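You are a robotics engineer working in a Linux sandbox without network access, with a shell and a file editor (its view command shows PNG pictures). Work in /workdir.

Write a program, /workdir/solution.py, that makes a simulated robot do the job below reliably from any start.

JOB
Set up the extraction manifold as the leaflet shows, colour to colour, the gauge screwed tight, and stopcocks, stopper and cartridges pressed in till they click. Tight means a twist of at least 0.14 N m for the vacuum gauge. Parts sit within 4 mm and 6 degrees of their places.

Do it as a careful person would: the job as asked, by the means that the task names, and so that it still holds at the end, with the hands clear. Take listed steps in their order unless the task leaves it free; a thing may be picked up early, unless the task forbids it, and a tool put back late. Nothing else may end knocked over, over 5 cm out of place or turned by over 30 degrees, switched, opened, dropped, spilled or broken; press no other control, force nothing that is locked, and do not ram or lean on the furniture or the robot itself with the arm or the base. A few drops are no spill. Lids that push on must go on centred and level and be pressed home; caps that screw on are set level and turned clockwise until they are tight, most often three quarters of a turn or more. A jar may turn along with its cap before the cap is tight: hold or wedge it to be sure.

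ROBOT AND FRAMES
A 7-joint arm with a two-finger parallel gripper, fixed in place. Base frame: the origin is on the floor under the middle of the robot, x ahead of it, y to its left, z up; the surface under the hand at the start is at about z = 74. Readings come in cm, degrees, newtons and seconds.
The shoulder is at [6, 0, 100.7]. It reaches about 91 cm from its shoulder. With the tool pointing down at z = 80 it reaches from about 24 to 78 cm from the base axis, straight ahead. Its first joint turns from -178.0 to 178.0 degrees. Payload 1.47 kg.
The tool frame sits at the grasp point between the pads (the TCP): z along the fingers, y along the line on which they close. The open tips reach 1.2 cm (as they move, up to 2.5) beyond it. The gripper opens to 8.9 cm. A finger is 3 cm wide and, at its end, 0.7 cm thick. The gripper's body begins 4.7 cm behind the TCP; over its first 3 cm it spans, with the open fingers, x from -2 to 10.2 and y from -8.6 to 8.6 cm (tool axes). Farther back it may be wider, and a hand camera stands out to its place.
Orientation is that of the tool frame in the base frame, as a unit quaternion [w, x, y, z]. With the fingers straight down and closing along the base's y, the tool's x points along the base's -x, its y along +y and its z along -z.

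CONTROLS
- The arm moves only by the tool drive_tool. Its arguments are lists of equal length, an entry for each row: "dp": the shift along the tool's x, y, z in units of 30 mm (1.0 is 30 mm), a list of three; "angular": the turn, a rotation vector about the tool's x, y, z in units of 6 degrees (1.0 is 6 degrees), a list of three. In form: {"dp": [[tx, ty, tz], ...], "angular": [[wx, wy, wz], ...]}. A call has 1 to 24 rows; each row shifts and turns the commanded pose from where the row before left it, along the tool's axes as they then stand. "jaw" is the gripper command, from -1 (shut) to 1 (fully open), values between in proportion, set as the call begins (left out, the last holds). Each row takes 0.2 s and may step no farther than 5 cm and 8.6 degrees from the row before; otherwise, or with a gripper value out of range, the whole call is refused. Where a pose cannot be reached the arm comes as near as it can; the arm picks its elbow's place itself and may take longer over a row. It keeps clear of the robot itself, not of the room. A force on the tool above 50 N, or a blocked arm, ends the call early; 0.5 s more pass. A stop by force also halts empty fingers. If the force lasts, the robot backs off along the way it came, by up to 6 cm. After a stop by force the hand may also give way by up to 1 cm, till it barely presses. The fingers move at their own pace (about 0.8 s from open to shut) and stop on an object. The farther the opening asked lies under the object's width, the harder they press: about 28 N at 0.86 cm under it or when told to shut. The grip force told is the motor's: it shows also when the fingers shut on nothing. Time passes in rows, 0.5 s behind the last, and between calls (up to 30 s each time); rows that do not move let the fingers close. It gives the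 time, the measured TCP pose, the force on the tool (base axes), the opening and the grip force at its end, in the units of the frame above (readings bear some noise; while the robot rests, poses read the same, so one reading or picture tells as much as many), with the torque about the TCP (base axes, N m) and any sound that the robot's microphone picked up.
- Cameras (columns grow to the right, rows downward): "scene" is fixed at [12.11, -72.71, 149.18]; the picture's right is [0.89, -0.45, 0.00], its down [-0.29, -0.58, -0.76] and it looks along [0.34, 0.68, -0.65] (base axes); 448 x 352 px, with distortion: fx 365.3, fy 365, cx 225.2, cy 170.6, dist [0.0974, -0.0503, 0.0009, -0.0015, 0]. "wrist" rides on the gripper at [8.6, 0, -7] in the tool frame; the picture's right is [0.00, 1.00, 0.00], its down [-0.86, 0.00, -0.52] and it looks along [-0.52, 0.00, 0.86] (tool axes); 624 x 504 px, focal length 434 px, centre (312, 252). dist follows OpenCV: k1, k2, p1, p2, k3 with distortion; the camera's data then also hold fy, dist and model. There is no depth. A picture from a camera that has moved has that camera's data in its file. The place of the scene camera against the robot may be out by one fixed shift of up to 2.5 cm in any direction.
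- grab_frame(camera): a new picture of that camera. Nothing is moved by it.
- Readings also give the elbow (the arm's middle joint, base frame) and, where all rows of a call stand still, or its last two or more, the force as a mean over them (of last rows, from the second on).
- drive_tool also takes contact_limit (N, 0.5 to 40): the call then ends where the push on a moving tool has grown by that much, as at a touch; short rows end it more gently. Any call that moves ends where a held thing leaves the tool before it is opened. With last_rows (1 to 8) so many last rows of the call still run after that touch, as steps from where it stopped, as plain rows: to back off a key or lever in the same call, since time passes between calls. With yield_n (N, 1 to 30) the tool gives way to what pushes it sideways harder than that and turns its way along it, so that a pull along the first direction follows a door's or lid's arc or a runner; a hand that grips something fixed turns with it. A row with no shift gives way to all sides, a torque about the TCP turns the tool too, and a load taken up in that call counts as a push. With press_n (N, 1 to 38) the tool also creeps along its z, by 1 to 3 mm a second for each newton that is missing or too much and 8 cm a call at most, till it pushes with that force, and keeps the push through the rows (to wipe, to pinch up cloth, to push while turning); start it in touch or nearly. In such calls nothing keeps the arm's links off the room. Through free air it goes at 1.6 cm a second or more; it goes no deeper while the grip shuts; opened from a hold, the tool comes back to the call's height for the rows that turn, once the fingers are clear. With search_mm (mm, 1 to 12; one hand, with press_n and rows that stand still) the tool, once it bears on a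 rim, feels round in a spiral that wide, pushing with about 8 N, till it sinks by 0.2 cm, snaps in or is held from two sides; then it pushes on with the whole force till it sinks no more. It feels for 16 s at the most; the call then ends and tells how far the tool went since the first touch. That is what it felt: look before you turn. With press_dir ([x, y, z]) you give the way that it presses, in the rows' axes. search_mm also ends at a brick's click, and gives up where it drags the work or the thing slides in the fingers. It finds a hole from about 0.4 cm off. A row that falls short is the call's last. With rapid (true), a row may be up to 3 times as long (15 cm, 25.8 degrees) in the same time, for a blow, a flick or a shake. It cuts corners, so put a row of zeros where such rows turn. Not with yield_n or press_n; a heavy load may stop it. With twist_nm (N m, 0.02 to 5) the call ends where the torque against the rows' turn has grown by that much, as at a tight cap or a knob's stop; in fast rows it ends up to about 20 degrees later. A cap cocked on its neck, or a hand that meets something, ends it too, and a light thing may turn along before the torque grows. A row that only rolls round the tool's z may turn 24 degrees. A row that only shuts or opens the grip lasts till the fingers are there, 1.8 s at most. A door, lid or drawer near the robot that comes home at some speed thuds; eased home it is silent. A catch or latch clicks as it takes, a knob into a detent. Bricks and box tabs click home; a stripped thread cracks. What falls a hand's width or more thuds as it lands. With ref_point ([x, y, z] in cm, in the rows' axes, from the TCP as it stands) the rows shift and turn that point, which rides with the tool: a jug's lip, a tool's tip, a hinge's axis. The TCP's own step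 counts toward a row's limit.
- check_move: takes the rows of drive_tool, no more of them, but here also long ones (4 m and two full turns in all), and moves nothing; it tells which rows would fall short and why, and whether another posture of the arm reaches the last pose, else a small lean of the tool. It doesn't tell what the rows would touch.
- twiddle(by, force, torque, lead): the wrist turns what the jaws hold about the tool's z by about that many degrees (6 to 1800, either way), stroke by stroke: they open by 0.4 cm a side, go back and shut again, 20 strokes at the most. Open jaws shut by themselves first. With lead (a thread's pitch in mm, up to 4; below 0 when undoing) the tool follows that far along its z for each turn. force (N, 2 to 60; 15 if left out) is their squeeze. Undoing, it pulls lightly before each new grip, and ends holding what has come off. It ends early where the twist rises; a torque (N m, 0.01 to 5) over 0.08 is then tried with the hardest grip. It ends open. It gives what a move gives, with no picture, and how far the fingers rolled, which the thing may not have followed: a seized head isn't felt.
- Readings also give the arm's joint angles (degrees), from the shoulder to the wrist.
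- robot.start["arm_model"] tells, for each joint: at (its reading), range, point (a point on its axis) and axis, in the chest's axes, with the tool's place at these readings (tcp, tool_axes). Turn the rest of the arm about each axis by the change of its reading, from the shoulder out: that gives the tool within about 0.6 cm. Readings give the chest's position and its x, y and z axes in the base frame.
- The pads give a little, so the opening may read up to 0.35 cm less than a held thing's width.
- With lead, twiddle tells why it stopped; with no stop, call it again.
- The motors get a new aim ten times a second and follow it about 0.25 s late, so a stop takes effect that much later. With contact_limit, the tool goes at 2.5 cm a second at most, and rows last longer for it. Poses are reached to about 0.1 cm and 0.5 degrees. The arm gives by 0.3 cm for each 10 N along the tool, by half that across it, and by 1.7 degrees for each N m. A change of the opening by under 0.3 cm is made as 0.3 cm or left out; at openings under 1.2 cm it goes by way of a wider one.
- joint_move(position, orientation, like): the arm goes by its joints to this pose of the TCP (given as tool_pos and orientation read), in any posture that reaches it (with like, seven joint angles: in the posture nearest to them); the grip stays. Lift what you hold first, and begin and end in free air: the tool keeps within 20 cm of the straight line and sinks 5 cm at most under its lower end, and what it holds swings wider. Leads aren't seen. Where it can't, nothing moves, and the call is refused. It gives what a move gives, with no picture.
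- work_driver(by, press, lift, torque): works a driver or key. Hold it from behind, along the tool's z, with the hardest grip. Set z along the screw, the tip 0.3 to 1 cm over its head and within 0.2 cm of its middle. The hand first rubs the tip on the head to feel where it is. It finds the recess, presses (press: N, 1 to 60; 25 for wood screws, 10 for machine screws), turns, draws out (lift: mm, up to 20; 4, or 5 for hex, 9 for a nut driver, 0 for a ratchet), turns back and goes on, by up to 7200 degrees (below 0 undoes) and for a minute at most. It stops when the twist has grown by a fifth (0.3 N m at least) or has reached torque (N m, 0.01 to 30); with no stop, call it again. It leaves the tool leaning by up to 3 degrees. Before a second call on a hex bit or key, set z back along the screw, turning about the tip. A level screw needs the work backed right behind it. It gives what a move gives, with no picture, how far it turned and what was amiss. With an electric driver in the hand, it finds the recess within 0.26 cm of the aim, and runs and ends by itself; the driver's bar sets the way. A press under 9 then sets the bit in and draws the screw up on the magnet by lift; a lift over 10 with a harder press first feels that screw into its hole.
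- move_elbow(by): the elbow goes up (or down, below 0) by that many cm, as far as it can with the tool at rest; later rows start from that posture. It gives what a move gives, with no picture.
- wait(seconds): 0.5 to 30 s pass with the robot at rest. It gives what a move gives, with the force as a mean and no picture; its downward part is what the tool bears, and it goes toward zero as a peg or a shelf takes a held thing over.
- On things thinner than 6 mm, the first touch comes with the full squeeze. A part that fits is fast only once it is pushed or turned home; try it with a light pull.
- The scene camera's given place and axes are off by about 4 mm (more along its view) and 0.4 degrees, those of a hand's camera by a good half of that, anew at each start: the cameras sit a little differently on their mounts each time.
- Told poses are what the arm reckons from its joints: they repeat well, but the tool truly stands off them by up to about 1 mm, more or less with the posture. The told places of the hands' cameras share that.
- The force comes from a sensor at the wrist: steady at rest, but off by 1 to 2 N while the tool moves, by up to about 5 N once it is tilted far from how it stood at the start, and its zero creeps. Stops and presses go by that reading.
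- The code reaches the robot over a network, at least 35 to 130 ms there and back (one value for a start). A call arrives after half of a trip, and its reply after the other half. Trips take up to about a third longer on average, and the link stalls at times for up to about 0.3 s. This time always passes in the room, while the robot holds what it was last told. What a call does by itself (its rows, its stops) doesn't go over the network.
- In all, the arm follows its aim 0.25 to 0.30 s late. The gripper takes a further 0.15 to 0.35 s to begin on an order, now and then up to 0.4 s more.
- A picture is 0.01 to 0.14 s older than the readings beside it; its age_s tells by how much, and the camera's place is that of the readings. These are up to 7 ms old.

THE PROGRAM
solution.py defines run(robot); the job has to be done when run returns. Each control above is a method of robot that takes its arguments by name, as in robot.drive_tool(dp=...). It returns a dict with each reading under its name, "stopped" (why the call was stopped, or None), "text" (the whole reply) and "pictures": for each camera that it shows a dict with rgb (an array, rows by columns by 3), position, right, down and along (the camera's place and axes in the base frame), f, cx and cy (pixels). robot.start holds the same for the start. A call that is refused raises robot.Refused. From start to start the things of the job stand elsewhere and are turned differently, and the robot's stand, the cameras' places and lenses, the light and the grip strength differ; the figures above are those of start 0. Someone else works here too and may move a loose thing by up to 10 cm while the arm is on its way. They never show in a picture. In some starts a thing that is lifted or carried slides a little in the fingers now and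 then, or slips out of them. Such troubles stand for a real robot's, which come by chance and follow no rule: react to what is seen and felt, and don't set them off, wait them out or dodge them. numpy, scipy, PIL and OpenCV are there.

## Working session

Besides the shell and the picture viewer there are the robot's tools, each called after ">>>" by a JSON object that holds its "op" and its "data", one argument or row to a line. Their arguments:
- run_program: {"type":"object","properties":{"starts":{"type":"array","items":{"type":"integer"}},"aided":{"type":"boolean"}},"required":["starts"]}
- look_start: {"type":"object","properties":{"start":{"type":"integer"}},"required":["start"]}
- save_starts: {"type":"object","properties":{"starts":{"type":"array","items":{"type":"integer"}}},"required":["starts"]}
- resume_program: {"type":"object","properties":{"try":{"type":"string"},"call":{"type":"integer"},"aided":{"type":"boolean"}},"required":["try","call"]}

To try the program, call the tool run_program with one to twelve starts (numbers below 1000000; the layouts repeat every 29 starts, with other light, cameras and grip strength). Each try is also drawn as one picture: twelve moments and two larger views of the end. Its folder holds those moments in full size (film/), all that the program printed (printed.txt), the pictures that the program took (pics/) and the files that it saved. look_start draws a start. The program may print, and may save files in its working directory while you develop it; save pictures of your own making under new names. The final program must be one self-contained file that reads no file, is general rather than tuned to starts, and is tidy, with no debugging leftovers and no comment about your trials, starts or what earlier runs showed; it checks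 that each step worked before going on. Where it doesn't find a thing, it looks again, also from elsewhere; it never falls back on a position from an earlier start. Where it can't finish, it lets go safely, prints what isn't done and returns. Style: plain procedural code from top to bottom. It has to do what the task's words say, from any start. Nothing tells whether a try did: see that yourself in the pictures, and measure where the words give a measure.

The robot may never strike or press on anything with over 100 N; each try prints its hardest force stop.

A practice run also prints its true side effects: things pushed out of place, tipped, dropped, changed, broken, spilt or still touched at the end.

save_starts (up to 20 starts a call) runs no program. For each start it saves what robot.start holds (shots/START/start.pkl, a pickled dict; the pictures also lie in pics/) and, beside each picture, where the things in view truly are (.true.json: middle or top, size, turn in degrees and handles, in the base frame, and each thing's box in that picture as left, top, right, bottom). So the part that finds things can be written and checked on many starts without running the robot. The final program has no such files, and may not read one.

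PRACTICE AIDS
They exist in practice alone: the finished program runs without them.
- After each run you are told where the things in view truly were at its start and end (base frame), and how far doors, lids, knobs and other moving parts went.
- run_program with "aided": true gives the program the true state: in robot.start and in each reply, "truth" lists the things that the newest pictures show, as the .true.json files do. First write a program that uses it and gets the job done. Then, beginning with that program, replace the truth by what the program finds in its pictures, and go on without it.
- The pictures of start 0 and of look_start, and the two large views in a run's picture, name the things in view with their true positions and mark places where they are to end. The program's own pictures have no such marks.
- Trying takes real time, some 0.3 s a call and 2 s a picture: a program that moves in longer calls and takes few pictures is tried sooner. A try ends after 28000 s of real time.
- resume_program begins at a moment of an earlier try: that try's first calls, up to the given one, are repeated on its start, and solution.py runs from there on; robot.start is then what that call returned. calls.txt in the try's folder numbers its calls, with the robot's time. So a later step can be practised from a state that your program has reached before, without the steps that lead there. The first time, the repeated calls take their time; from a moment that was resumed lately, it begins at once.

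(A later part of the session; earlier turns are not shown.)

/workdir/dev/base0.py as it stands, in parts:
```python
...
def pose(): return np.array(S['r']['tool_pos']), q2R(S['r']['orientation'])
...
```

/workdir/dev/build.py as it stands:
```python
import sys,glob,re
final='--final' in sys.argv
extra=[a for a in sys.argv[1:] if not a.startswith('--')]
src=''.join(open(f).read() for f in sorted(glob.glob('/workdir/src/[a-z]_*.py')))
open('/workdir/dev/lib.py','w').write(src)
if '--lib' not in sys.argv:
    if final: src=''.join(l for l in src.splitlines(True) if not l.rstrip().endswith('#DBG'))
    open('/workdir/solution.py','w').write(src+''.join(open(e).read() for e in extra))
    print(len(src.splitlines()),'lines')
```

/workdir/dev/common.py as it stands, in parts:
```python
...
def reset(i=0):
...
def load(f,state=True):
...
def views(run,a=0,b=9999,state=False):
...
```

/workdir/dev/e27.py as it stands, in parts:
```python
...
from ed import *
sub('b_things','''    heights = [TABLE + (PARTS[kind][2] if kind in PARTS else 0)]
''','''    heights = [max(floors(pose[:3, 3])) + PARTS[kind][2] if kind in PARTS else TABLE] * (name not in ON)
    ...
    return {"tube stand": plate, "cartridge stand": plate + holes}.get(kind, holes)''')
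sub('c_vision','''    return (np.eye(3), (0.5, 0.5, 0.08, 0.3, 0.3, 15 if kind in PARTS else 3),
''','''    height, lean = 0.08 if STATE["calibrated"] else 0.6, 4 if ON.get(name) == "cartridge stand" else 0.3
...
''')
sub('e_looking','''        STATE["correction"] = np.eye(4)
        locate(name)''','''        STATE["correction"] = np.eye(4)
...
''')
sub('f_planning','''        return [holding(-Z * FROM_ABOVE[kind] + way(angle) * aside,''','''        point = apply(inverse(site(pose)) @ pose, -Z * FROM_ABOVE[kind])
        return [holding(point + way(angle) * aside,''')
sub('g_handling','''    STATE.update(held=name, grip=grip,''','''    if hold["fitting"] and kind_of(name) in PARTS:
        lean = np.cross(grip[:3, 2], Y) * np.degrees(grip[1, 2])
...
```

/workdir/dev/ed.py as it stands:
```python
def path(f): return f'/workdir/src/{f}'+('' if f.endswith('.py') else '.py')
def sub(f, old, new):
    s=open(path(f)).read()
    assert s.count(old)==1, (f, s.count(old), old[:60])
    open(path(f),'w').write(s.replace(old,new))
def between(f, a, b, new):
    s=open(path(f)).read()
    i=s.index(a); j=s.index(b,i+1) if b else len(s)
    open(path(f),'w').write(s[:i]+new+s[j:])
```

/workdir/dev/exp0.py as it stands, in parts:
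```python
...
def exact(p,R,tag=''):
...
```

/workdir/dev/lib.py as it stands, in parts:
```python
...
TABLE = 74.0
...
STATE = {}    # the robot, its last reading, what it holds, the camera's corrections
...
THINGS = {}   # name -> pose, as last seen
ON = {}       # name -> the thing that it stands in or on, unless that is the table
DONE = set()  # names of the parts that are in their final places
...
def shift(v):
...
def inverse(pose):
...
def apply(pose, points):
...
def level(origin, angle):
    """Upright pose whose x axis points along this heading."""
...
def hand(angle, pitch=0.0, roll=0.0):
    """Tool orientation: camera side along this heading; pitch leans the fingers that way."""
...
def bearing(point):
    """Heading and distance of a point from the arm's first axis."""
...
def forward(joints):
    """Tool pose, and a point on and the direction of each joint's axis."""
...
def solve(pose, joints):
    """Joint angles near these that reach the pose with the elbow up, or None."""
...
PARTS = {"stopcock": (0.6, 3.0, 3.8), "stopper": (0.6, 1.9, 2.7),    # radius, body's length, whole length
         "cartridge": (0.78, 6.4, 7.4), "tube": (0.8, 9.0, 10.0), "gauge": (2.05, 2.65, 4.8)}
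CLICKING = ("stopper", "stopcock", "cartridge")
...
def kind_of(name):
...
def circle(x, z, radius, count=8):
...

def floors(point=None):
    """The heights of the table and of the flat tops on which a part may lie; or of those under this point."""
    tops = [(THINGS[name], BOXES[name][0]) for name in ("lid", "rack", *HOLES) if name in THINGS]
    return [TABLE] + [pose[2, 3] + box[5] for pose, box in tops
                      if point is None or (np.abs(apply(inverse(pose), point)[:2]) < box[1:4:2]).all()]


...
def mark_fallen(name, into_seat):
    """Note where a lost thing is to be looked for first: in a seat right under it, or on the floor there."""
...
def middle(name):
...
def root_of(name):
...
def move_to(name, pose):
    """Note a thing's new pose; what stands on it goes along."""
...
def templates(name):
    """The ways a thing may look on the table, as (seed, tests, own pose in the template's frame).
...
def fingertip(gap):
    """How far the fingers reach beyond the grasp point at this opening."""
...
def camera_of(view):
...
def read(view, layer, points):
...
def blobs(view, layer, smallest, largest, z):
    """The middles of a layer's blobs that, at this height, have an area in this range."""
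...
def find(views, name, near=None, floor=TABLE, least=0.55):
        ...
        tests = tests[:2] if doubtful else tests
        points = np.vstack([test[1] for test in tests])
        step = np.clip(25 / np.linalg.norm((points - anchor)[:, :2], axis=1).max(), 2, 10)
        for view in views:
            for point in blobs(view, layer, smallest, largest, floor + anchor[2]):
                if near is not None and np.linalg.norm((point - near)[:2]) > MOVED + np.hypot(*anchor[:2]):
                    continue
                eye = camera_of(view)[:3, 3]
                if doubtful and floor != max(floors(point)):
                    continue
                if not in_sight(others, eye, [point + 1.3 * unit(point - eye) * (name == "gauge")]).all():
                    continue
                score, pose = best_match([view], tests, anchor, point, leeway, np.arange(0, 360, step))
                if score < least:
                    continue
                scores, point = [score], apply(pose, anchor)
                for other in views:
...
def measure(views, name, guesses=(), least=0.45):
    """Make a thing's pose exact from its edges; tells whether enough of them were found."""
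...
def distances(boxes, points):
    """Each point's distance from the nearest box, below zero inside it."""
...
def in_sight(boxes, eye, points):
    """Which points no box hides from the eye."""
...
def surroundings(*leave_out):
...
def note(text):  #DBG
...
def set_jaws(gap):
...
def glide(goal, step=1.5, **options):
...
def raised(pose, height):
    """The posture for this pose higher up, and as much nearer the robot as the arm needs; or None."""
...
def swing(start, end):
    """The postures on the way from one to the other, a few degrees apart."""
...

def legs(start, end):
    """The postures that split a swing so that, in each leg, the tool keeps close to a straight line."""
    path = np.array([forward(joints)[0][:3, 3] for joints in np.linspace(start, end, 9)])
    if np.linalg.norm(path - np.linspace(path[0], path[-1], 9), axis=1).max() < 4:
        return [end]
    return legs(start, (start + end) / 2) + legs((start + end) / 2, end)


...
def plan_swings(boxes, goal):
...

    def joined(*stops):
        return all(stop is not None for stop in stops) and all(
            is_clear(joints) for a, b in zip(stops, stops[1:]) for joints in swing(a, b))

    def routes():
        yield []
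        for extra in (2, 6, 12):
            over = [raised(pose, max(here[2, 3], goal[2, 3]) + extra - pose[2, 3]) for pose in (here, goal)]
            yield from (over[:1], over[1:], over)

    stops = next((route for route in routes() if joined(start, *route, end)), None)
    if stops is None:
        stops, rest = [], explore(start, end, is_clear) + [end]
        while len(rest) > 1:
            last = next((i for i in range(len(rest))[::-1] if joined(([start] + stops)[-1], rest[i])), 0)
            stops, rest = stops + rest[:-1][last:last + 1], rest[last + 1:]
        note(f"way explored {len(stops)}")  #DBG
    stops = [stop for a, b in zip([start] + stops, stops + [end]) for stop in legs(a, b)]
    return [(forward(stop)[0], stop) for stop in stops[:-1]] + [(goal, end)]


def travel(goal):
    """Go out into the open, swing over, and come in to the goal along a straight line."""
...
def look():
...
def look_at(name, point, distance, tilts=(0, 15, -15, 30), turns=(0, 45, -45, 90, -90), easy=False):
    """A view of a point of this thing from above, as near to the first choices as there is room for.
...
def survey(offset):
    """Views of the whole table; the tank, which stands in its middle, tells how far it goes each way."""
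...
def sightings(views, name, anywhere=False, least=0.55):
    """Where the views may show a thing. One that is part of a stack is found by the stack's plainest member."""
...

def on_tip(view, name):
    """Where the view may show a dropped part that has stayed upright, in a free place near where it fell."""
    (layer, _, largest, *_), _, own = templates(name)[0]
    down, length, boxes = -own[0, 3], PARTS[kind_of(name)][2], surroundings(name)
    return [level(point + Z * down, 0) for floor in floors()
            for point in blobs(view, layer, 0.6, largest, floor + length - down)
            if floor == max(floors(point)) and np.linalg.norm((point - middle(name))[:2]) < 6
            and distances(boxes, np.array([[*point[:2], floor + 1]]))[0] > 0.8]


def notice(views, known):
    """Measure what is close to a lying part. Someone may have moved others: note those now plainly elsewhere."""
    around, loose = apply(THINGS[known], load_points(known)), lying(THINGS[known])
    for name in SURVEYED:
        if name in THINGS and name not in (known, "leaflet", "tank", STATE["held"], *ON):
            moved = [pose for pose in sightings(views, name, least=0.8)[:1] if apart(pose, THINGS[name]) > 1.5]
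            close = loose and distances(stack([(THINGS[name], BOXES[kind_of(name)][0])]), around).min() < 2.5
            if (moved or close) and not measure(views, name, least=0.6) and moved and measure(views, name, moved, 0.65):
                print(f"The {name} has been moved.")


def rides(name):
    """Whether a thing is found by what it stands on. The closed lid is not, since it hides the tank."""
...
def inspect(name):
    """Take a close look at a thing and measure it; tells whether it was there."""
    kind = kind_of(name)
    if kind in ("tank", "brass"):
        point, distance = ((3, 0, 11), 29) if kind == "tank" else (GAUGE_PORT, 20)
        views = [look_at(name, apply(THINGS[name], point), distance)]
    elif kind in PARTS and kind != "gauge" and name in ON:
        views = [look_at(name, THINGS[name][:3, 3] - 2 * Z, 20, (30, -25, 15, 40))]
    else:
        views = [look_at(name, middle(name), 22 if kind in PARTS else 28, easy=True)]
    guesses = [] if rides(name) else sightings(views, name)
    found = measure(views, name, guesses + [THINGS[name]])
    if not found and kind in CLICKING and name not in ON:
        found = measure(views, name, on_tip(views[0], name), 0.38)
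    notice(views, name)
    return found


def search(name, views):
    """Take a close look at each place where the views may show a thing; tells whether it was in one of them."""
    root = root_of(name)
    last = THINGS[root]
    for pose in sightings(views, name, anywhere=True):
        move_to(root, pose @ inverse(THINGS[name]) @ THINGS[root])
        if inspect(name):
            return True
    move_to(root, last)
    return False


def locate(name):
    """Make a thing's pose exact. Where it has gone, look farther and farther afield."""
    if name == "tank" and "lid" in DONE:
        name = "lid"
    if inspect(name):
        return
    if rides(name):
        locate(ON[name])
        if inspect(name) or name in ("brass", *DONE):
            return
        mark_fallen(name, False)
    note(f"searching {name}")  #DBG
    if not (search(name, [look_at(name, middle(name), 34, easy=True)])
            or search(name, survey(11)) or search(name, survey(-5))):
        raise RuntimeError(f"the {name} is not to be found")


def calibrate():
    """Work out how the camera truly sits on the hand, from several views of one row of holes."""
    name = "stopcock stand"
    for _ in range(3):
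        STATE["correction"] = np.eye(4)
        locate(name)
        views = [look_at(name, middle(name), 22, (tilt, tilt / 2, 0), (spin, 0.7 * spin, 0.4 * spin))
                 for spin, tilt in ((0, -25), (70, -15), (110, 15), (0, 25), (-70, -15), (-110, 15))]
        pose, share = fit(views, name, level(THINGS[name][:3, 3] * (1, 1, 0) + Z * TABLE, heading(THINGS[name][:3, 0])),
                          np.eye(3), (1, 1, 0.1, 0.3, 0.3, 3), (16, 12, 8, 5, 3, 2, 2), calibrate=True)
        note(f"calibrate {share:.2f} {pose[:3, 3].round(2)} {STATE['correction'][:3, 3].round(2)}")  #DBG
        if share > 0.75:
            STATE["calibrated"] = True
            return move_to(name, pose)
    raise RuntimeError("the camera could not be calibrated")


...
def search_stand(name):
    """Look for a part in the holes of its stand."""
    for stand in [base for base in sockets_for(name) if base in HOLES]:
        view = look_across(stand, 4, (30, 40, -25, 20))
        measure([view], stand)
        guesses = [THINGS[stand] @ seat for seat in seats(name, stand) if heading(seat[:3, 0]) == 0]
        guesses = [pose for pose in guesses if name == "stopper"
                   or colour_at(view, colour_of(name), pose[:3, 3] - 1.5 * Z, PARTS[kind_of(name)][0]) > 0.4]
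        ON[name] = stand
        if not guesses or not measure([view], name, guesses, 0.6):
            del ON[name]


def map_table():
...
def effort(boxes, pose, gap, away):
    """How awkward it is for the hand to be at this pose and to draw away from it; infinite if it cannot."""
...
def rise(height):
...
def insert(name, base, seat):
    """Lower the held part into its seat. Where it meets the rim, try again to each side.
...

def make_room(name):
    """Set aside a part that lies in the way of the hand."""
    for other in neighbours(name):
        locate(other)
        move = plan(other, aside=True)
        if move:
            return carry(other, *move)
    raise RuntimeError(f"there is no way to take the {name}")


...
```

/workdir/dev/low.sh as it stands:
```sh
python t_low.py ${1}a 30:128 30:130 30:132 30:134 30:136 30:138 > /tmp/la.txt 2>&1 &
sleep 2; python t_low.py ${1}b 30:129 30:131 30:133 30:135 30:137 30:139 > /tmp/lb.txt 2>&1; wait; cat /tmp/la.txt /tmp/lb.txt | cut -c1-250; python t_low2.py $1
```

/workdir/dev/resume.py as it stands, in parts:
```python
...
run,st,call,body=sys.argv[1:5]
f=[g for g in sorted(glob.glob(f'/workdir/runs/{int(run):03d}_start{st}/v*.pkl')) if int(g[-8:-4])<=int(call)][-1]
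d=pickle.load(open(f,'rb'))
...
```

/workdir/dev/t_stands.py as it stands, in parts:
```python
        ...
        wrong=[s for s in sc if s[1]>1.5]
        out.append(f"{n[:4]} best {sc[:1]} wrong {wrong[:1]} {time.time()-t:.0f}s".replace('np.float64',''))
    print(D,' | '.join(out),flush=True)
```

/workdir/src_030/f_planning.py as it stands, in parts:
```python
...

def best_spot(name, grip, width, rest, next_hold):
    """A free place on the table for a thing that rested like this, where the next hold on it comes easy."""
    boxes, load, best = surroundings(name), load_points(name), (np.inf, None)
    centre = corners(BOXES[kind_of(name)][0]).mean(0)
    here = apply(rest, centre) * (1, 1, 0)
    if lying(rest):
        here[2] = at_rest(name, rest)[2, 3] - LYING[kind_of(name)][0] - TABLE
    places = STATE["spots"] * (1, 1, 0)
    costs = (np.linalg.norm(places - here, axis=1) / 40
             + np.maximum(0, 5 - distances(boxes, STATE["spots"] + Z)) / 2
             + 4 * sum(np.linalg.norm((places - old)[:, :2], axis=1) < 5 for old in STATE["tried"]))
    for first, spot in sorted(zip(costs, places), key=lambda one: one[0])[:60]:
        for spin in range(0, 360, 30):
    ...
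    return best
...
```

```bash
cd /workdir; python - <<'E'
import sys; sys.path.insert(0,'dev')
from ed import *
f='d_motion'
sub(f,'''def legs(start, end):''','''def arc(start, end, lift):
    """Postures on the way from one to the other that keep the tool this much over an even slope."""
    count = 3 + int(np.degrees(np.abs(end - start).max()) / 50)
    heights = np.linspace(forward(start)[0][2, 3], forward(end)[0][2, 3], count) + lift
    return [solve(shift(Z * (height - forward(joints)[0][2, 3])) @ forward(joints)[0], joints)
            for joints, height in zip(np.linspace(start, end, count), heights)][1:-1]


def legs(start, end):''')
between(f,'''    def joined(*stops):''','''    if stops is None:
        stops, rest''','''    def path(*stops):
        return [joints for a, b in zip(stops, stops[1:]) for joints in swing(a, b)]

    def joined(*stops):
        return all(map(is_clear, path(*stops)))

    def drop(route):
        heights = [forward(joints)[0][2, 3] for joints in path(start, *route, end)]
        return max(heights) + np.mean(heights) + len(route)

    routes = [[]]
    for extra in (2, 6, 12):
        over = [raised(pose, max(here[2, 3], goal[2, 3]) + extra - pose[2, 3]) for pose in (here, goal)]
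        routes += [over[:1], over[1:], over]
    routes += [arc(start, end, lift) for lift in (0, 2, 4, 7, 10, 14)]
    routes = [route for route in routes if all(stop is not None for stop in route)]
    if STATE["held"]:    # a load is carried as low as may be
        routes.sort(key=drop)
    stops = next((route for route in routes if joined(start, *route, end)), None)
''')
f='f_planning'
sub(f,'''def best_spot(name''','''def haul(boxes, start, ends):
    """What it costs to carry a load from a place to each of others: by how far and how high it has to go."""
    ways = np.linspace(start * (1, 1, 0) + Z * TABLE, ends, 10).reshape(-1, 3)
    blocked = [(distances(boxes, ways + Z * height) < 2.5) | (distances(boxes, ways + Z * (height + 9)) < 10)
               for height in (6, 10, 14, 18)]
    return np.linalg.norm((ends - start)[:, :2], axis=1) / 25 + np.reshape(blocked, (4, 10, -1)).any(1).sum(0)


def best_spot(name''')
sub(f,'''    costs = (np.linalg.norm(places - here, axis=1) / 40
             + np.maximum''','''    stops = [here] + [THINGS["stopcock stand"][:3, 3]] * (kind_of(name) == "stopcock")
    hauls = sum(haul(boxes, stop, STATE["spots"]) for stop in stops)
    costs = (hauls - hauls.min() + np.maximum''')
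E
sed -n '/^def best_spot/,/^def best_move/p' src/f_planning.py; cd dev; export OMP_NUM_THREADS=1 OPENBLAS_NUM_THREADS=1; (bash low.sh new > /tmp/low_new.txt 2>&1 &) ; sleep 560; cat /tmp/low_new.txt /tmp/la.txt
```

```text
def best_spot(name, grip, width, rest, next_hold):
    """A free place on the table for a thing that rested like this, where the next hold on it comes easy."""
    boxes, load, best = surroundings(name), load_points(name), (np.inf, None)
    centre = corners(BOXES[kind_of(name)][0]).mean(0)
    here = apply(rest, centre) * (1, 1, 0)
    if lying(rest):
        here[2] = at_rest(name, rest)[2, 3] - LYING[kind_of(name)][0] - TABLE
    places = STATE["spots"] * (1, 1, 0)
    stops = [here] + [THINGS["stopcock stand"][:3, 3]] * (kind_of(name) == "stopcock")
    hauls = sum(haul(boxes, stop, STATE["spots"]) for stop in stops)
    costs = (hauls - hauls.min() + np.maximum(0, 5 - distances(boxes, STATE["spots"] + Z)) / 2
             + 4 * sum(np.linalg.norm((places - old)[:, :2], axis=1) < 5 for old in STATE["tried"]))
    for first, spot in sorted(zip(costs, places), key=lambda one: one[0])[:60]:
        for spin in range(0, 360, 30):
            pose = level(spot, bearing(spot)[0] + spin - heading(site(rest)[:3, 0])) @ shift(-here) @ rest
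            if first + 1 < best[0] and distances(boxes, apply(pose, load)).min() > 1.5:
                cost = first + effort(boxes, site(pose) @ next_hold["tool"], next_hold["width"] + 1.4, 5 * Z)
                if cost < best[0]:
                    cost += effort(boxes, pose @ inverse(grip), width + LOOSE, 5 * Z)
                    best = min(best, (cost, pose), key=lambda one: one[0])
    return best


def best_move(name, aside):
30:128 66s robot 637s [] ['unreach[ 39.  44. 105.]']
30:130 191s robot 727s [] []
30:132 61s robot 697s [] []
30:134 121s robot 670s [] []
30:136 74s robot 639s [] []
```

```bash
sleep 60; cat /tmp/low_new.txt
```

```text
30:128 66s robot 637s [] ['unreach[ 39.  44. 105.]']
30:130 191s robot 727s [] []
30:132 61s robot 697s [] []
30:134 121s robot 670s [] []
30:136 74s robot 639s [] []
30:138 60s robot 576s [] []
30:129 55s robot 637s [] []
30:131 54s robot 615s [] []
30:133 54s robot 626s [] []
30:135 72s robot 620s [] []
30:137 81s robot 681s [] []
30:139 62s robot 663s [] ['unreach[ 48.  32. 105.]']
new 12 starts
cartridge>T         n3.4 cost 16.7 hard 1 dist 26 hi50/90/max [12. 24. 29.] secs 32 >8: 13.3 >14: 5.8 >22: 1.2 edge(<-12)&>8: 2.5 off(<-22): 0.2
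cartridge>stopcock  n5.0 cost 3.8 hard 2 dist 40 hi50/90/max [31. 34. 45.] secs 65 >8: 52.5 >14: 46.6 >22: 35.7 edge(<-12)&>8: 1.9 off(<-22): 0.0
stopcock>T          n4.8 cost 18.4 hard 5 dist 21 hi50/90/max [ 7. 18. 25.] secs 39 >8: 10.6 >14: 4.1 >22: 0.9 edge(<-12)&>8: 1.4 off(<-22): 0.0
stopcock>lid        n5.0 cost 2.0 hard 0 dist 39 hi50/90/max [23. 25. 25.] secs 49 >8: 38.4 >14: 34.4 >22: 8.9 edge(<-12)&>8: 0.0 off(<-22): 0.0
stopcock>stand      n5.0 cost 8.1 hard 5 dist 19 hi50/90/max [12. 17. 33.] secs 59 >8: 27.3 >14: 5.3 >22: 0.8 edge(<-12)&>8: 3.8 off(<-22): 0.0
stopper>T           n0.9 cost 16.5 hard 0 dist 24 hi50/90/max [ 9. 19. 20.] secs 8 >8: 2.3 >14: 0.7 >22: 0.0 edge(<-12)&>8: 0.5 off(<-22): 0.2
stopper>lid         n1.0 cost 3.4 hard 0 dist 34 hi50/90/max [24. 25. 25.] secs 12 >8: 8.8 >14: 7.2 >22: 2.5 edge(<-12)&>8: 0.0 off(<-22): 0.0
```

```bash
cd /workdir/dev; python - <<'E'
import pickle,glob,numpy as np
O=sum([pickle.load(open(f,'rb')) for f in glob.glob('/tmp/low_new?.pkl')],[])
for ph in ('cartridge>T','stopcock>T','stopcock>stand'):
    for o in sorted([o for o in O if o['ph']==ph],key=lambda o:-o['hi'])[:24:3]:
        R=o['R']; T=np.cumsum(R[:,2]); k=np.searchsorted(T,np.linspace(0,T[-1]-.01,14))
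        print(o['start'][3:],o['name'][:6],ph[-7:],f"d{o['dist']:.0f} {T[-1]:.0f}s",'z',R[k,0].round().astype(int).tolist(),'r',R[k[::3],3].round().astype(int).tolist())
E
```

```text
130 yellow ridge>T d49 11s z [1, 2, 5, 9, 19, 29, 29, 28, 24, 19, 10, 4, 3, 1] r [30, 32, 37, 58, 60]
129 blue c ridge>T d30 13s z [1, 2, 12, 14, 21, 24, 23, 22, 21, 20, 16, 8, 3, 1] r [59, 60, 62, 64, 65]
135 red ca ridge>T d11 11s z [1, 2, 9, 11, 17, 21, 21, 21, 21, 17, 9, 9, 3, 1] r [67, 67, 64, 62, 61]
132 yellow ridge>T d46 10s z [1, 2, 5, 8, 14, 17, 18, 18, 18, 17, 10, 4, 3, 1] r [37, 34, 41, 53, 54]
134 yellow ridge>T d37 10s z [1, 2, 2, 9, 13, 16, 15, 14, 13, 11, 10, 3, 3, 1] r [57, 57, 59, 63, 64]
128 red ca ridge>T d8 11s z [1, 2, 5, 10, 14, 13, 11, 10, 10, 11, 12, 3, 3, 1] r [42, 42, 38, 38, 40]
135 blue c ridge>T d30 7s z [1, 2, 2, 2, 12, 12, 11, 10, 9, 7, 4, 3, 3, 1] r [38, 38, 40, 48, 50]
133 green  ridge>T d32 7s z [1, 2, 2, 2, 10, 10, 10, 11, 9, 6, 4, 3, 3, 1] r [46, 46, 47, 49, 50]
131 green  pcock>T d61 12s z [1, 1, 8, 11, 18, 23, 25, 25, 24, 22, 14, 6, 3, 1] r [29, 29, 43, 60, 62]
136 red st pcock>T d42 11s z [1, 1, 4, 7, 13, 18, 21, 22, 21, 18, 10, 4, 3, 1] r [29, 28, 39, 62, 64]
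129 green  pcock>T d33 8s z [1, 1, 1, 1, 11, 12, 14, 16, 15, 9, 5, 3, 3, 1] r [63, 63, 64, 65, 65]
133 red st pcock>T d25 10s z [1, 1, 1, 15, 15, 15, 13, 11, 9, 7, 6, 4, 3, 1] r [38, 38, 45, 56, 60]
129 red st pcock>T d28 9s z [1, 1, 1, 8, 10, 14, 15, 14, 12, 10, 7, 4, 3, 1] r [38, 37, 42, 59, 65]
136 blue s pcock>T d31 9s z [1, 1, 1, 12, 12, 12, 11, 10, 9, 7, 5, 4, 3, 1] r [30, 30, 33, 38, 41]
135 red st pcock>T d1 8s z [1, 1, 1, 8, 8, 9, 9, 9, 10, 10, 10, 3, 3, 1] r [58, 58, 59, 60, 60]
132 blue s pcock>T d26 7s z [1, 1, 1, 1, 10, 10, 9, 9, 8, 6, 4, 3, 3, 1] r [46, 46, 50, 54, 56]
134 yellow k>stand d22 22s z [1, 4, 10, 12, 17, 26, 32, 31, 24, 22, 17, 9, 5, 3] r [35, 36, 58, 44, 44]
130 yellow k>stand d17 16s z [1, 2, 10, 19, 21, 22, 21, 19, 17, 20, 13, 5, 4, 3] r [34, 35, 54, 45, 45]
134 blue s k>stand d35 14s z [1, 2, 15, 17, 16, 16, 15, 14, 13, 12, 9, 5, 4, 3] r [61, 61, 54, 44, 44]
138 purple k>stand d28 11s z [1, 2, 6, 11, 15, 13, 12, 11, 10, 9, 9, 5, 4, 3] r [56, 56, 51, 46, 47]
131 yellow k>stand d21 12s z [1, 2, 5, 12, 13, 10, 8, 8, 11, 12, 12, 5, 4, 3] r [62, 63, 47, 45, 45]
134 purple k>stand d13 13s z [1, 2, 6, 12, 14, 14, 14, 13, 13, 12, 9, 5, 4, 3] r [34, 35, 37, 43, 44]
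131 red st k>stand d26 11s z [1, 2, 4, 4, 6, 7, 9, 11, 13, 12, 5, 5, 4, 3] r [63, 58, 47, 45, 45]
137 green  k>stand d15 12s z [1, 2, 4, 5, 6, 7, 8, 10, 11, 13, 12, 5, 4, 3] r [51, 48, 45, 53, 53]
```

```bash
cd /workdir; python - <<'E'
import sys; sys.path.insert(0,'dev')
from ed import *
f='f_planning'
sub(f,"key=lambda one: one[0])[:60]:","key=lambda one: one[0])[:150]:")
E
cd dev; export OMP_NUM_THREADS=1 OPENBLAS_NUM_THREADS=1; (bash low.sh nw2 > /tmp/low_nw2.txt 2>&1 &) ; sleep 5; python t_multi.py 0.7 3 31:123:505 31:123:530 31:123:537 31:123:560 31:121:449 31:121:460; grep -n "truly\|stopper" ../runs/031_start121/printed.txt | head
```

```text
1:GAVE UP stopper the stopper could not be put in its place
3:Not done: stopper, red stopcock, red cartridge
```

View /workdir/runs/031_start121/film.png

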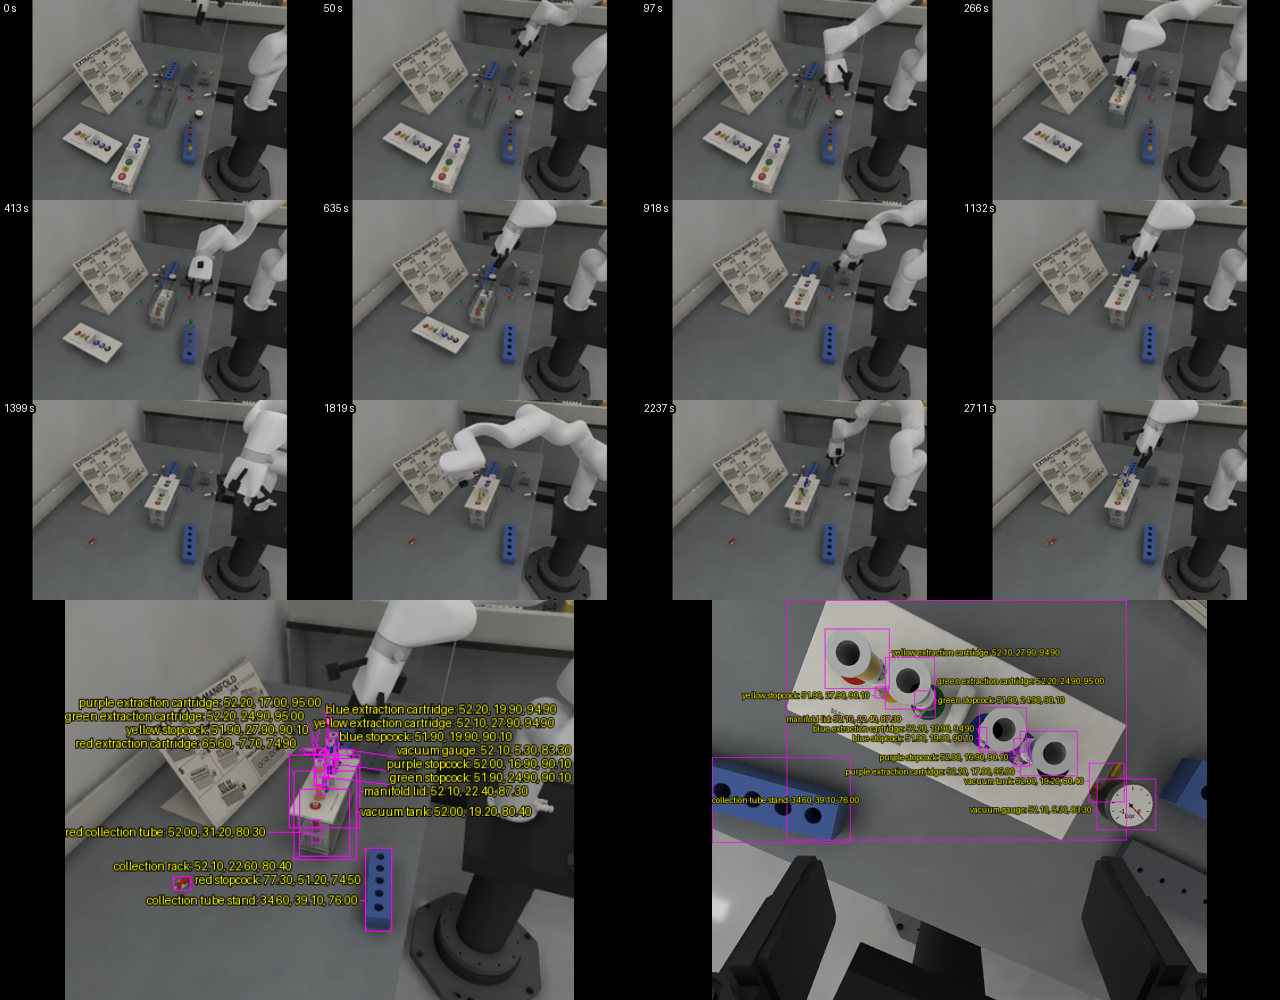

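```bash
cd /workdir/dev; python lg.py 031 121 465 713 | grep -v deviates | grep -E "TROUBLE|search" | cut -c1-100 | head -20; python - <<'E'
import glob,pickle,numpy as np
for st in (121,123):
  V=sorted(glob.glob(f'/workdir/runs/031_start{st}/v*.pkl'))
  print(st,[ (int(f[-8:-4]),np.round(pickle.load(open(f,'rb'))['reading']['tool_pos']).astype(int).tolist()) for f in V if (745 if st==121 else 496)<=int(f[-8:-4])<(790 if st==121 else 545)])
E
```

```text
477 TROUBLE stopper: the stopper was not where it had been
492 searching stopper
503 TROUBLE stopper: the stopper was not where it had been
572 TROUBLE stopper: the stopper was not where it had been
588 TROUBLE stopper: the stopper was not where it had been
604 TROUBLE stopper: the stopper was not where it had been
681 TROUBLE stopper: the stopper was not where it had been
697 TROUBLE stopper: the stopper was not where it had been
713 TROUBLE stopper: the stopper was not where it had been
121 [(745, [50, 45, 85]), (748, [51, 36, 99]), (751, [30, 37, 105]), (754, [43, 25, 105]), (757, [50, 9, 105]), (760, [59, 10, 104]), (763, [51, 30, 104]), (766, [35, 45, 104]), (770, [49, -9, 105]), (773, [42, -25, 105]), (776, [30, -38, 105]), (779, [50, -31, 104]), (782, [59, -11, 104]), (787, [71, 47, 85])]
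123 [(496, [48, 11, 104]), (499, [37, 32, 105]), (502, [47, 17, 105]), (505, [50, 0, 105]), (508, [60, 0, 104]), (511, [56, 21, 104]), (514, [44, 39, 104]), (517, [25, 50, 104]), (520, [22, 42, 105]), (524, [47, -17, 105]), (527, [37, -32, 105]), (530, [44, -39, 104]), (533, [56, -21, 104]), (537, [22, -31, 87]), (541, [47, -19, 87])]
```

```bash
cd /workdir/dev; python t_multi.py 0.7 3 31:121:754 31:121:757 31:121:760 31:121:763 31:121:770 31:121:782 31:123:502 31:123:505 31:123:524
```

```text
(no output)
```

View /workdir/v/a.png

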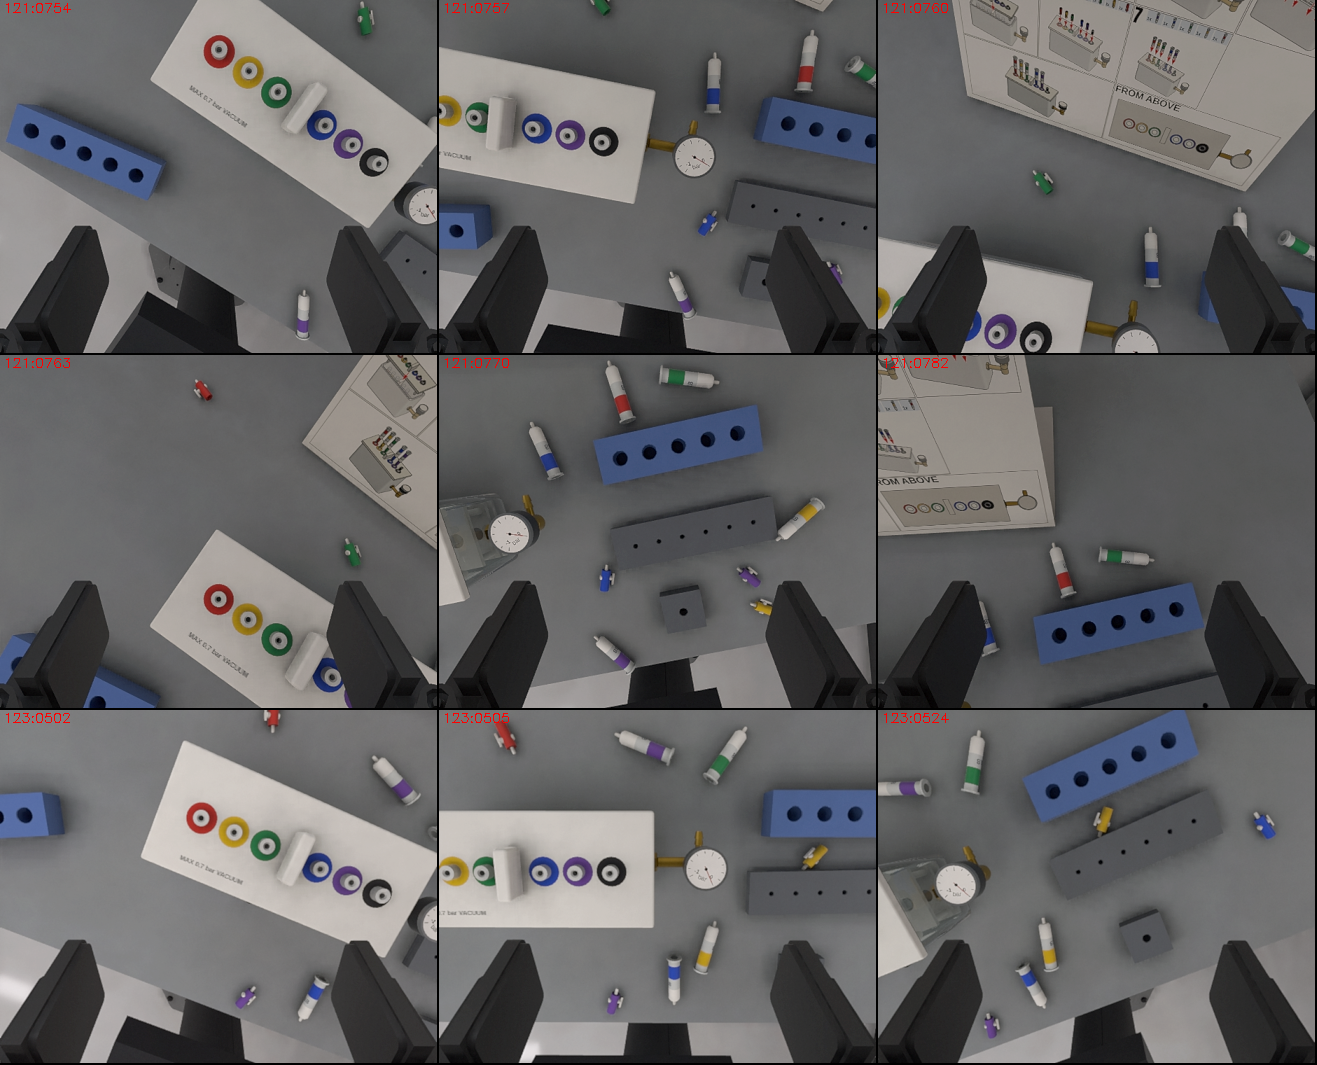

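```bash
sleep 420; cat /tmp/low_nw2.txt
```

```text
30:128 84s robot 637s [] ['unreach[ 39.  44. 105.]']
30:130 110s robot 713s [] []
30:132 67s robot 697s [] []
30:134 103s robot 681s [] []
30:136 75s robot 639s [] []
30:138 65s robot 576s [] []
30:129 67s robot 637s [] []
30:131 70s robot 615s [] []
30:133 60s robot 626s [] []
30:135 82s robot 620s [] []
30:137 91s robot 681s [] []
30:139 75s robot 663s [] ['unreach[ 48.  32. 105.]']
nw2 12 starts
cartridge>T         n3.4 cost 16.5 hard 0 dist 28 hi50/90/max [12. 26. 38.] secs 32 >8: 13.5 >14: 6.3 >22: 1.9 edge(<-12)&>8: 2.5 off(<-22): 0.2
cartridge>stopcock  n5.0 cost 3.7 hard 1 dist 41 hi50/90/max [31. 34. 45.] secs 64 >8: 51.9 >14: 46.1 >22: 35.4 edge(<-12)&>8: 1.7 off(<-22): 0.0
stopcock>T          n4.8 cost 18.5 hard 0 dist 25 hi50/90/max [ 9. 21. 37.] secs 40 >8: 12.6 >14: 6.0 >22: 1.2 edge(<-12)&>8: 1.5 off(<-22): 0.0
stopcock>lid        n5.0 cost 2.0 hard 0 dist 39 hi50/90/max [23. 25. 25.] secs 49 >8: 38.4 >14: 34.4 >22: 8.9 edge(<-12)&>8: 0.0 off(<-22): 0.0
stopcock>stand      n5.0 cost 7.8 hard 0 dist 24 hi50/90/max [12. 22. 28.] secs 59 >8: 28.7 >14: 7.2 >22: 1.2 edge(<-12)&>8: 3.3 off(<-22): 0.0
stopper>T           n0.9 cost 16.3 hard 0 dist 25 hi50/90/max [ 9. 19. 20.] secs 8 >8: 2.3 >14: 0.7 >22: 0.0 edge(<-12)&>8: 0.5 off(<-22): 0.2
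stopper>lid         n1.0 cost 3.2 hard 0 dist 34 hi50/90/max [24. 25. 25.] secs 12 >8: 8.7 >14: 7.2 >22: 2.5 edge(<-12)&>8: 0.0 off(<-22): 0.0
```

```bash
cd /workdir; python - <<'E'
import sys; sys.path.insert(0,'dev')
from ed import *
f='e_looking'
between(f,'def on_tip(','def notice(','''def strays(views, name, near, reach):
    """Spots of a dropped part's colour on free pieces of the table, which may be that part standing upright."""
    (layer, _, largest, *_), _, _ = templates(name)[0]
    boxes, found = surroundings(name), []
    for view in views * (kind_of(name) in CLICKING and name not in ON):
        for point in blobs(view, layer, 0.8, largest, TABLE + PARTS[kind_of(name)][2] / 2):
            ground = np.nan_to_num(read(view, "plain", (point + circle(0, 0, 2.2, 16))[None]))
            if (np.linalg.norm((point - near)[:2]) < reach and 25 < bearing(point)[1] < 80 and ground.mean() > 0.5
                    and distances(boxes, np.array([[*point[:2], TABLE + 1]]))[0] > 0.8
                    and in_sight(boxes, camera_of(view)[:3, 3], [point]).all()
                    and all(np.linalg.norm(point - other) > 3 for other in found)):
                found.append(point)
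    return sorted(found, key=lambda point: np.linalg.norm(point - near))[:2]


''')
sub(f,'''    if not found and kind in CLICKING and name not in ON:
        found = measure(views, name, on_tip(views[0], name), 0.38)
''','')
between(f,'def search(','def calibrate(','''def search(name, views):
    """Take a close look at each place where the views may show a thing; tells whether it was in one of them."""
    root = root_of(name)
    last = THINGS[root]
    for pose in sightings(views, name, anywhere=True):
        move_to(root, pose @ inverse(THINGS[name]) @ THINGS[root])
        if inspect(name):
            return True
    for point in strays(views, name, last[:3, 3], 35):
        note(f"stray {point.round(1)}")  #DBG
        THINGS[name] = level(point, 0)
        mark_fallen(name, False)
        if inspect(name) or any(topple(name, spot) and inspect(name) for spot in strays([look()], name, point, 4)[:1]):
            return True
    move_to(root, last)
    return False


def round_tank(name):
    """Views of the table at the tank's foot, which the lid hides from above."""
    places = ((-6, -6.4), (6, -6.4), (14, -2.5), (14, 2.5), (6, 6.4), (-6, 6.4), (-13.5, 0))
    return [look_at(name, apply(THINGS["tank"], (x, y, 0.5)), 28) for x, y in places if "lid" in DONE]


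def locate(name):
    """Make a thing's pose exact. Where it has gone, look farther and farther afield."""
    if name == "tank" and "lid" in DONE:
        name = "lid"
    if inspect(name):
        return
    if rides(name):
        locate(ON[name])
        if inspect(name) or name in ("brass", *DONE):
            return
        mark_fallen(name, False)
    note(f"searching {name}")  #DBG
    if not (search(name, [look_at(name, middle(name), 34, easy=True)])
            or kind_of(name) in CLICKING and (search_stand(name) or search(name, round_tank(name)))
            or search(name, survey(11)) or search(name, survey(-5))):
        raise RuntimeError(f"the {name} is not to be found")


''')
sub(f,'''    """Look for a part in the holes of its stand."""''','''    """Look for a part in the holes of its stand; tells whether it is there."""''')
sub(f,'''            del ON[name]
''','''            del ON[name]
    return name in ON
''')
sub('c_vision','''                if doubtful and floor != max(floors(point)):''','''                if doubtful and floor != max(floors(point, 1.5 * (floor > TABLE))):''')
sub('b_things','''def floors(point=None):''','''def floors(point=None, overhang=0.0):''')
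sub('b_things','''(np.abs(apply(inverse(pose), point)[:2]) < box[1:4:2]).all()]''','''(np.abs(apply(inverse(pose), point)[:2]) - overhang < box[1:4:2]).all()]''')
sub('g_handling','''def make_room(name):''','''def topple(name, point):
    """Tip a part that stands upright here over toward free room, with the shut fingertips; tells if that could be."""
    boxes, body, pushes = surroundings(name), PARTS[kind_of(name)][1], []
    for angle, pitch, side in itertools.product(range(0, 360, 30), (0, 25, 45), (-1, 1)):
        pose = shift((*point[:2], TABLE + body - 0.3)) @ hand(angle, pitch) @ shift(-Z * fingertip(0))
        start, end = pose @ shift(-3 * side * Y), pose @ shift(side * Y)
        landing = point + side * pose[:3, 1] * (body + 2)
        cost = (effort(boxes, start, 0, 4 * Z) + effort(boxes, end, 0, 4 * Z) + pitch / 20
                + np.linalg.norm(STATE["spots"] - landing, axis=1).min() / 2 - min(distances(boxes, landing[None])[0], 5))
        pushes.append((cost, start, end, landing))
    cost, start, end, landing = min(pushes, key=lambda push: push[0])
    note(f"topple {point.round(1)} cost {cost:.1f}")  #DBG
    if cost < np.inf:
        set_jaws(0)
        travel(shift(4 * Z) @ start)
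        if glide(start, 0.5, contact_limit=3):
            glide(end, 0.5, contact_limit=3)
        rise(4)
        THINGS[name] = level(landing, 0)
        mark_fallen(name, False)
    return cost < np.inf


def make_room(name):''')
E
cd dev; cat > t_stray.py <<'E'
from common import *
for a in sys.argv[1:]:
    run,st,c0,c1,n=a.split(':'); n=n.replace('_sc',' stopcock').replace('_ct',' cartridge'); reset(int(st)); D=f'{int(run):03d}_start{st}'
    V=views(D,int(c0)-1,int(c1),True); t=time.time()
    print(a,len(V),'sight',[p[:3,3].round(1).tolist() for p in sightings(V,n,anywhere=True)],'stray',[p.round(1).tolist() for p in strays(V,n,THINGS['tank'][:3,3],99)],f'{time.time()-t:.0f}s')
E
python t_stray.py 31:121:748:782:stopper 31:123:499:533:stopper 31:117:885:930:green_sc 31:120:830:880:blue_sc 31:122:1692:1740:purple_sc 31:123:1640:1680:purple_sc 31:118:1507:1507:purple_ct 31:118:1524:1582:purple_ct 31:120:1261:1336:yellow_ct; grep -n "on_tip\|upright\|searching" ../runs/026_start19/log.txt | head -4
```

```text
31:121:748:782:stopper 12 sight [[44.3, -49.8, 74.6], [45.2, -24.5, 74.6], [29.1, -0.6, 74.6], [50.0, 9.7, 88.5], [52.1, 9.9, 88.5], [36.3, 35.1, 78.5], [34.6, 36.3, 78.5], [36.9, 31.9, 78.5], [58.2, -6.8, 78.1], [56.5, -5.6, 78.1], [58.1, -10.3, 78.1], [44.3, -25.4, 76.2], [46.4, -25.1, 76.2], [39.3, -8.6, 76.5], [38.9, -10.7, 76.5]] stray [[41.8, 17.4, 75.4], [62.3, 5.3, 75.4]] 2s
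31:123:499:533:stopper 12 sight [[27.4, -28.0, 74.6], [52.0, -22.1, 74.6], [27.8, -57.6, 74.6], [50.7, 21.4, 88.7], [52.3, 22.7, 88.7], [39.1, 52.4, 78.7], [37.6, 53.9, 78.7], [44.9, 40.4, 78.7], [58.5, -20.0, 78.1], [56.5, -19.2, 78.1], [58.4, -23.6, 78.1]] stray [[38.7, -2.2, 75.4], [26.9, 16.2, 75.4]] 2s
31:117:885:930:green_sc 14 sight [] stray [] 1s
31:120:830:880:blue_sc 17 sight [[53.1, 9.0, 88.6], [52.6, 12.0, 88.6]] stray [] 1s
31:122:1692:1740:purple_sc 16 sight [] stray [] 1s
31:123:1640:1680:purple_sc 13 sight [] stray [] 1s
31:118:1507:1507:purple_ct 1 sight [[28.6, 52.6, 98.6], [6.7, 81.7, 98.6]] stray [] 0s
31:118:1524:1582:purple_ct 19 sight [[21.7, 48.0, 89.1], [24.4, 51.0, 89.1], [21.7, 50.5, 89.1]] stray [] 1s
31:120:1261:1336:yellow_ct 24 sight [] stray [[53.2, -4.9, 77.7]] 2s
19:71 t93 searching stopcock stand None
294:734 t1326 searching green stopcock None
376:927 t1652 searching blue stopcock None
385:936 t1664 searching blue stopcock 11
```

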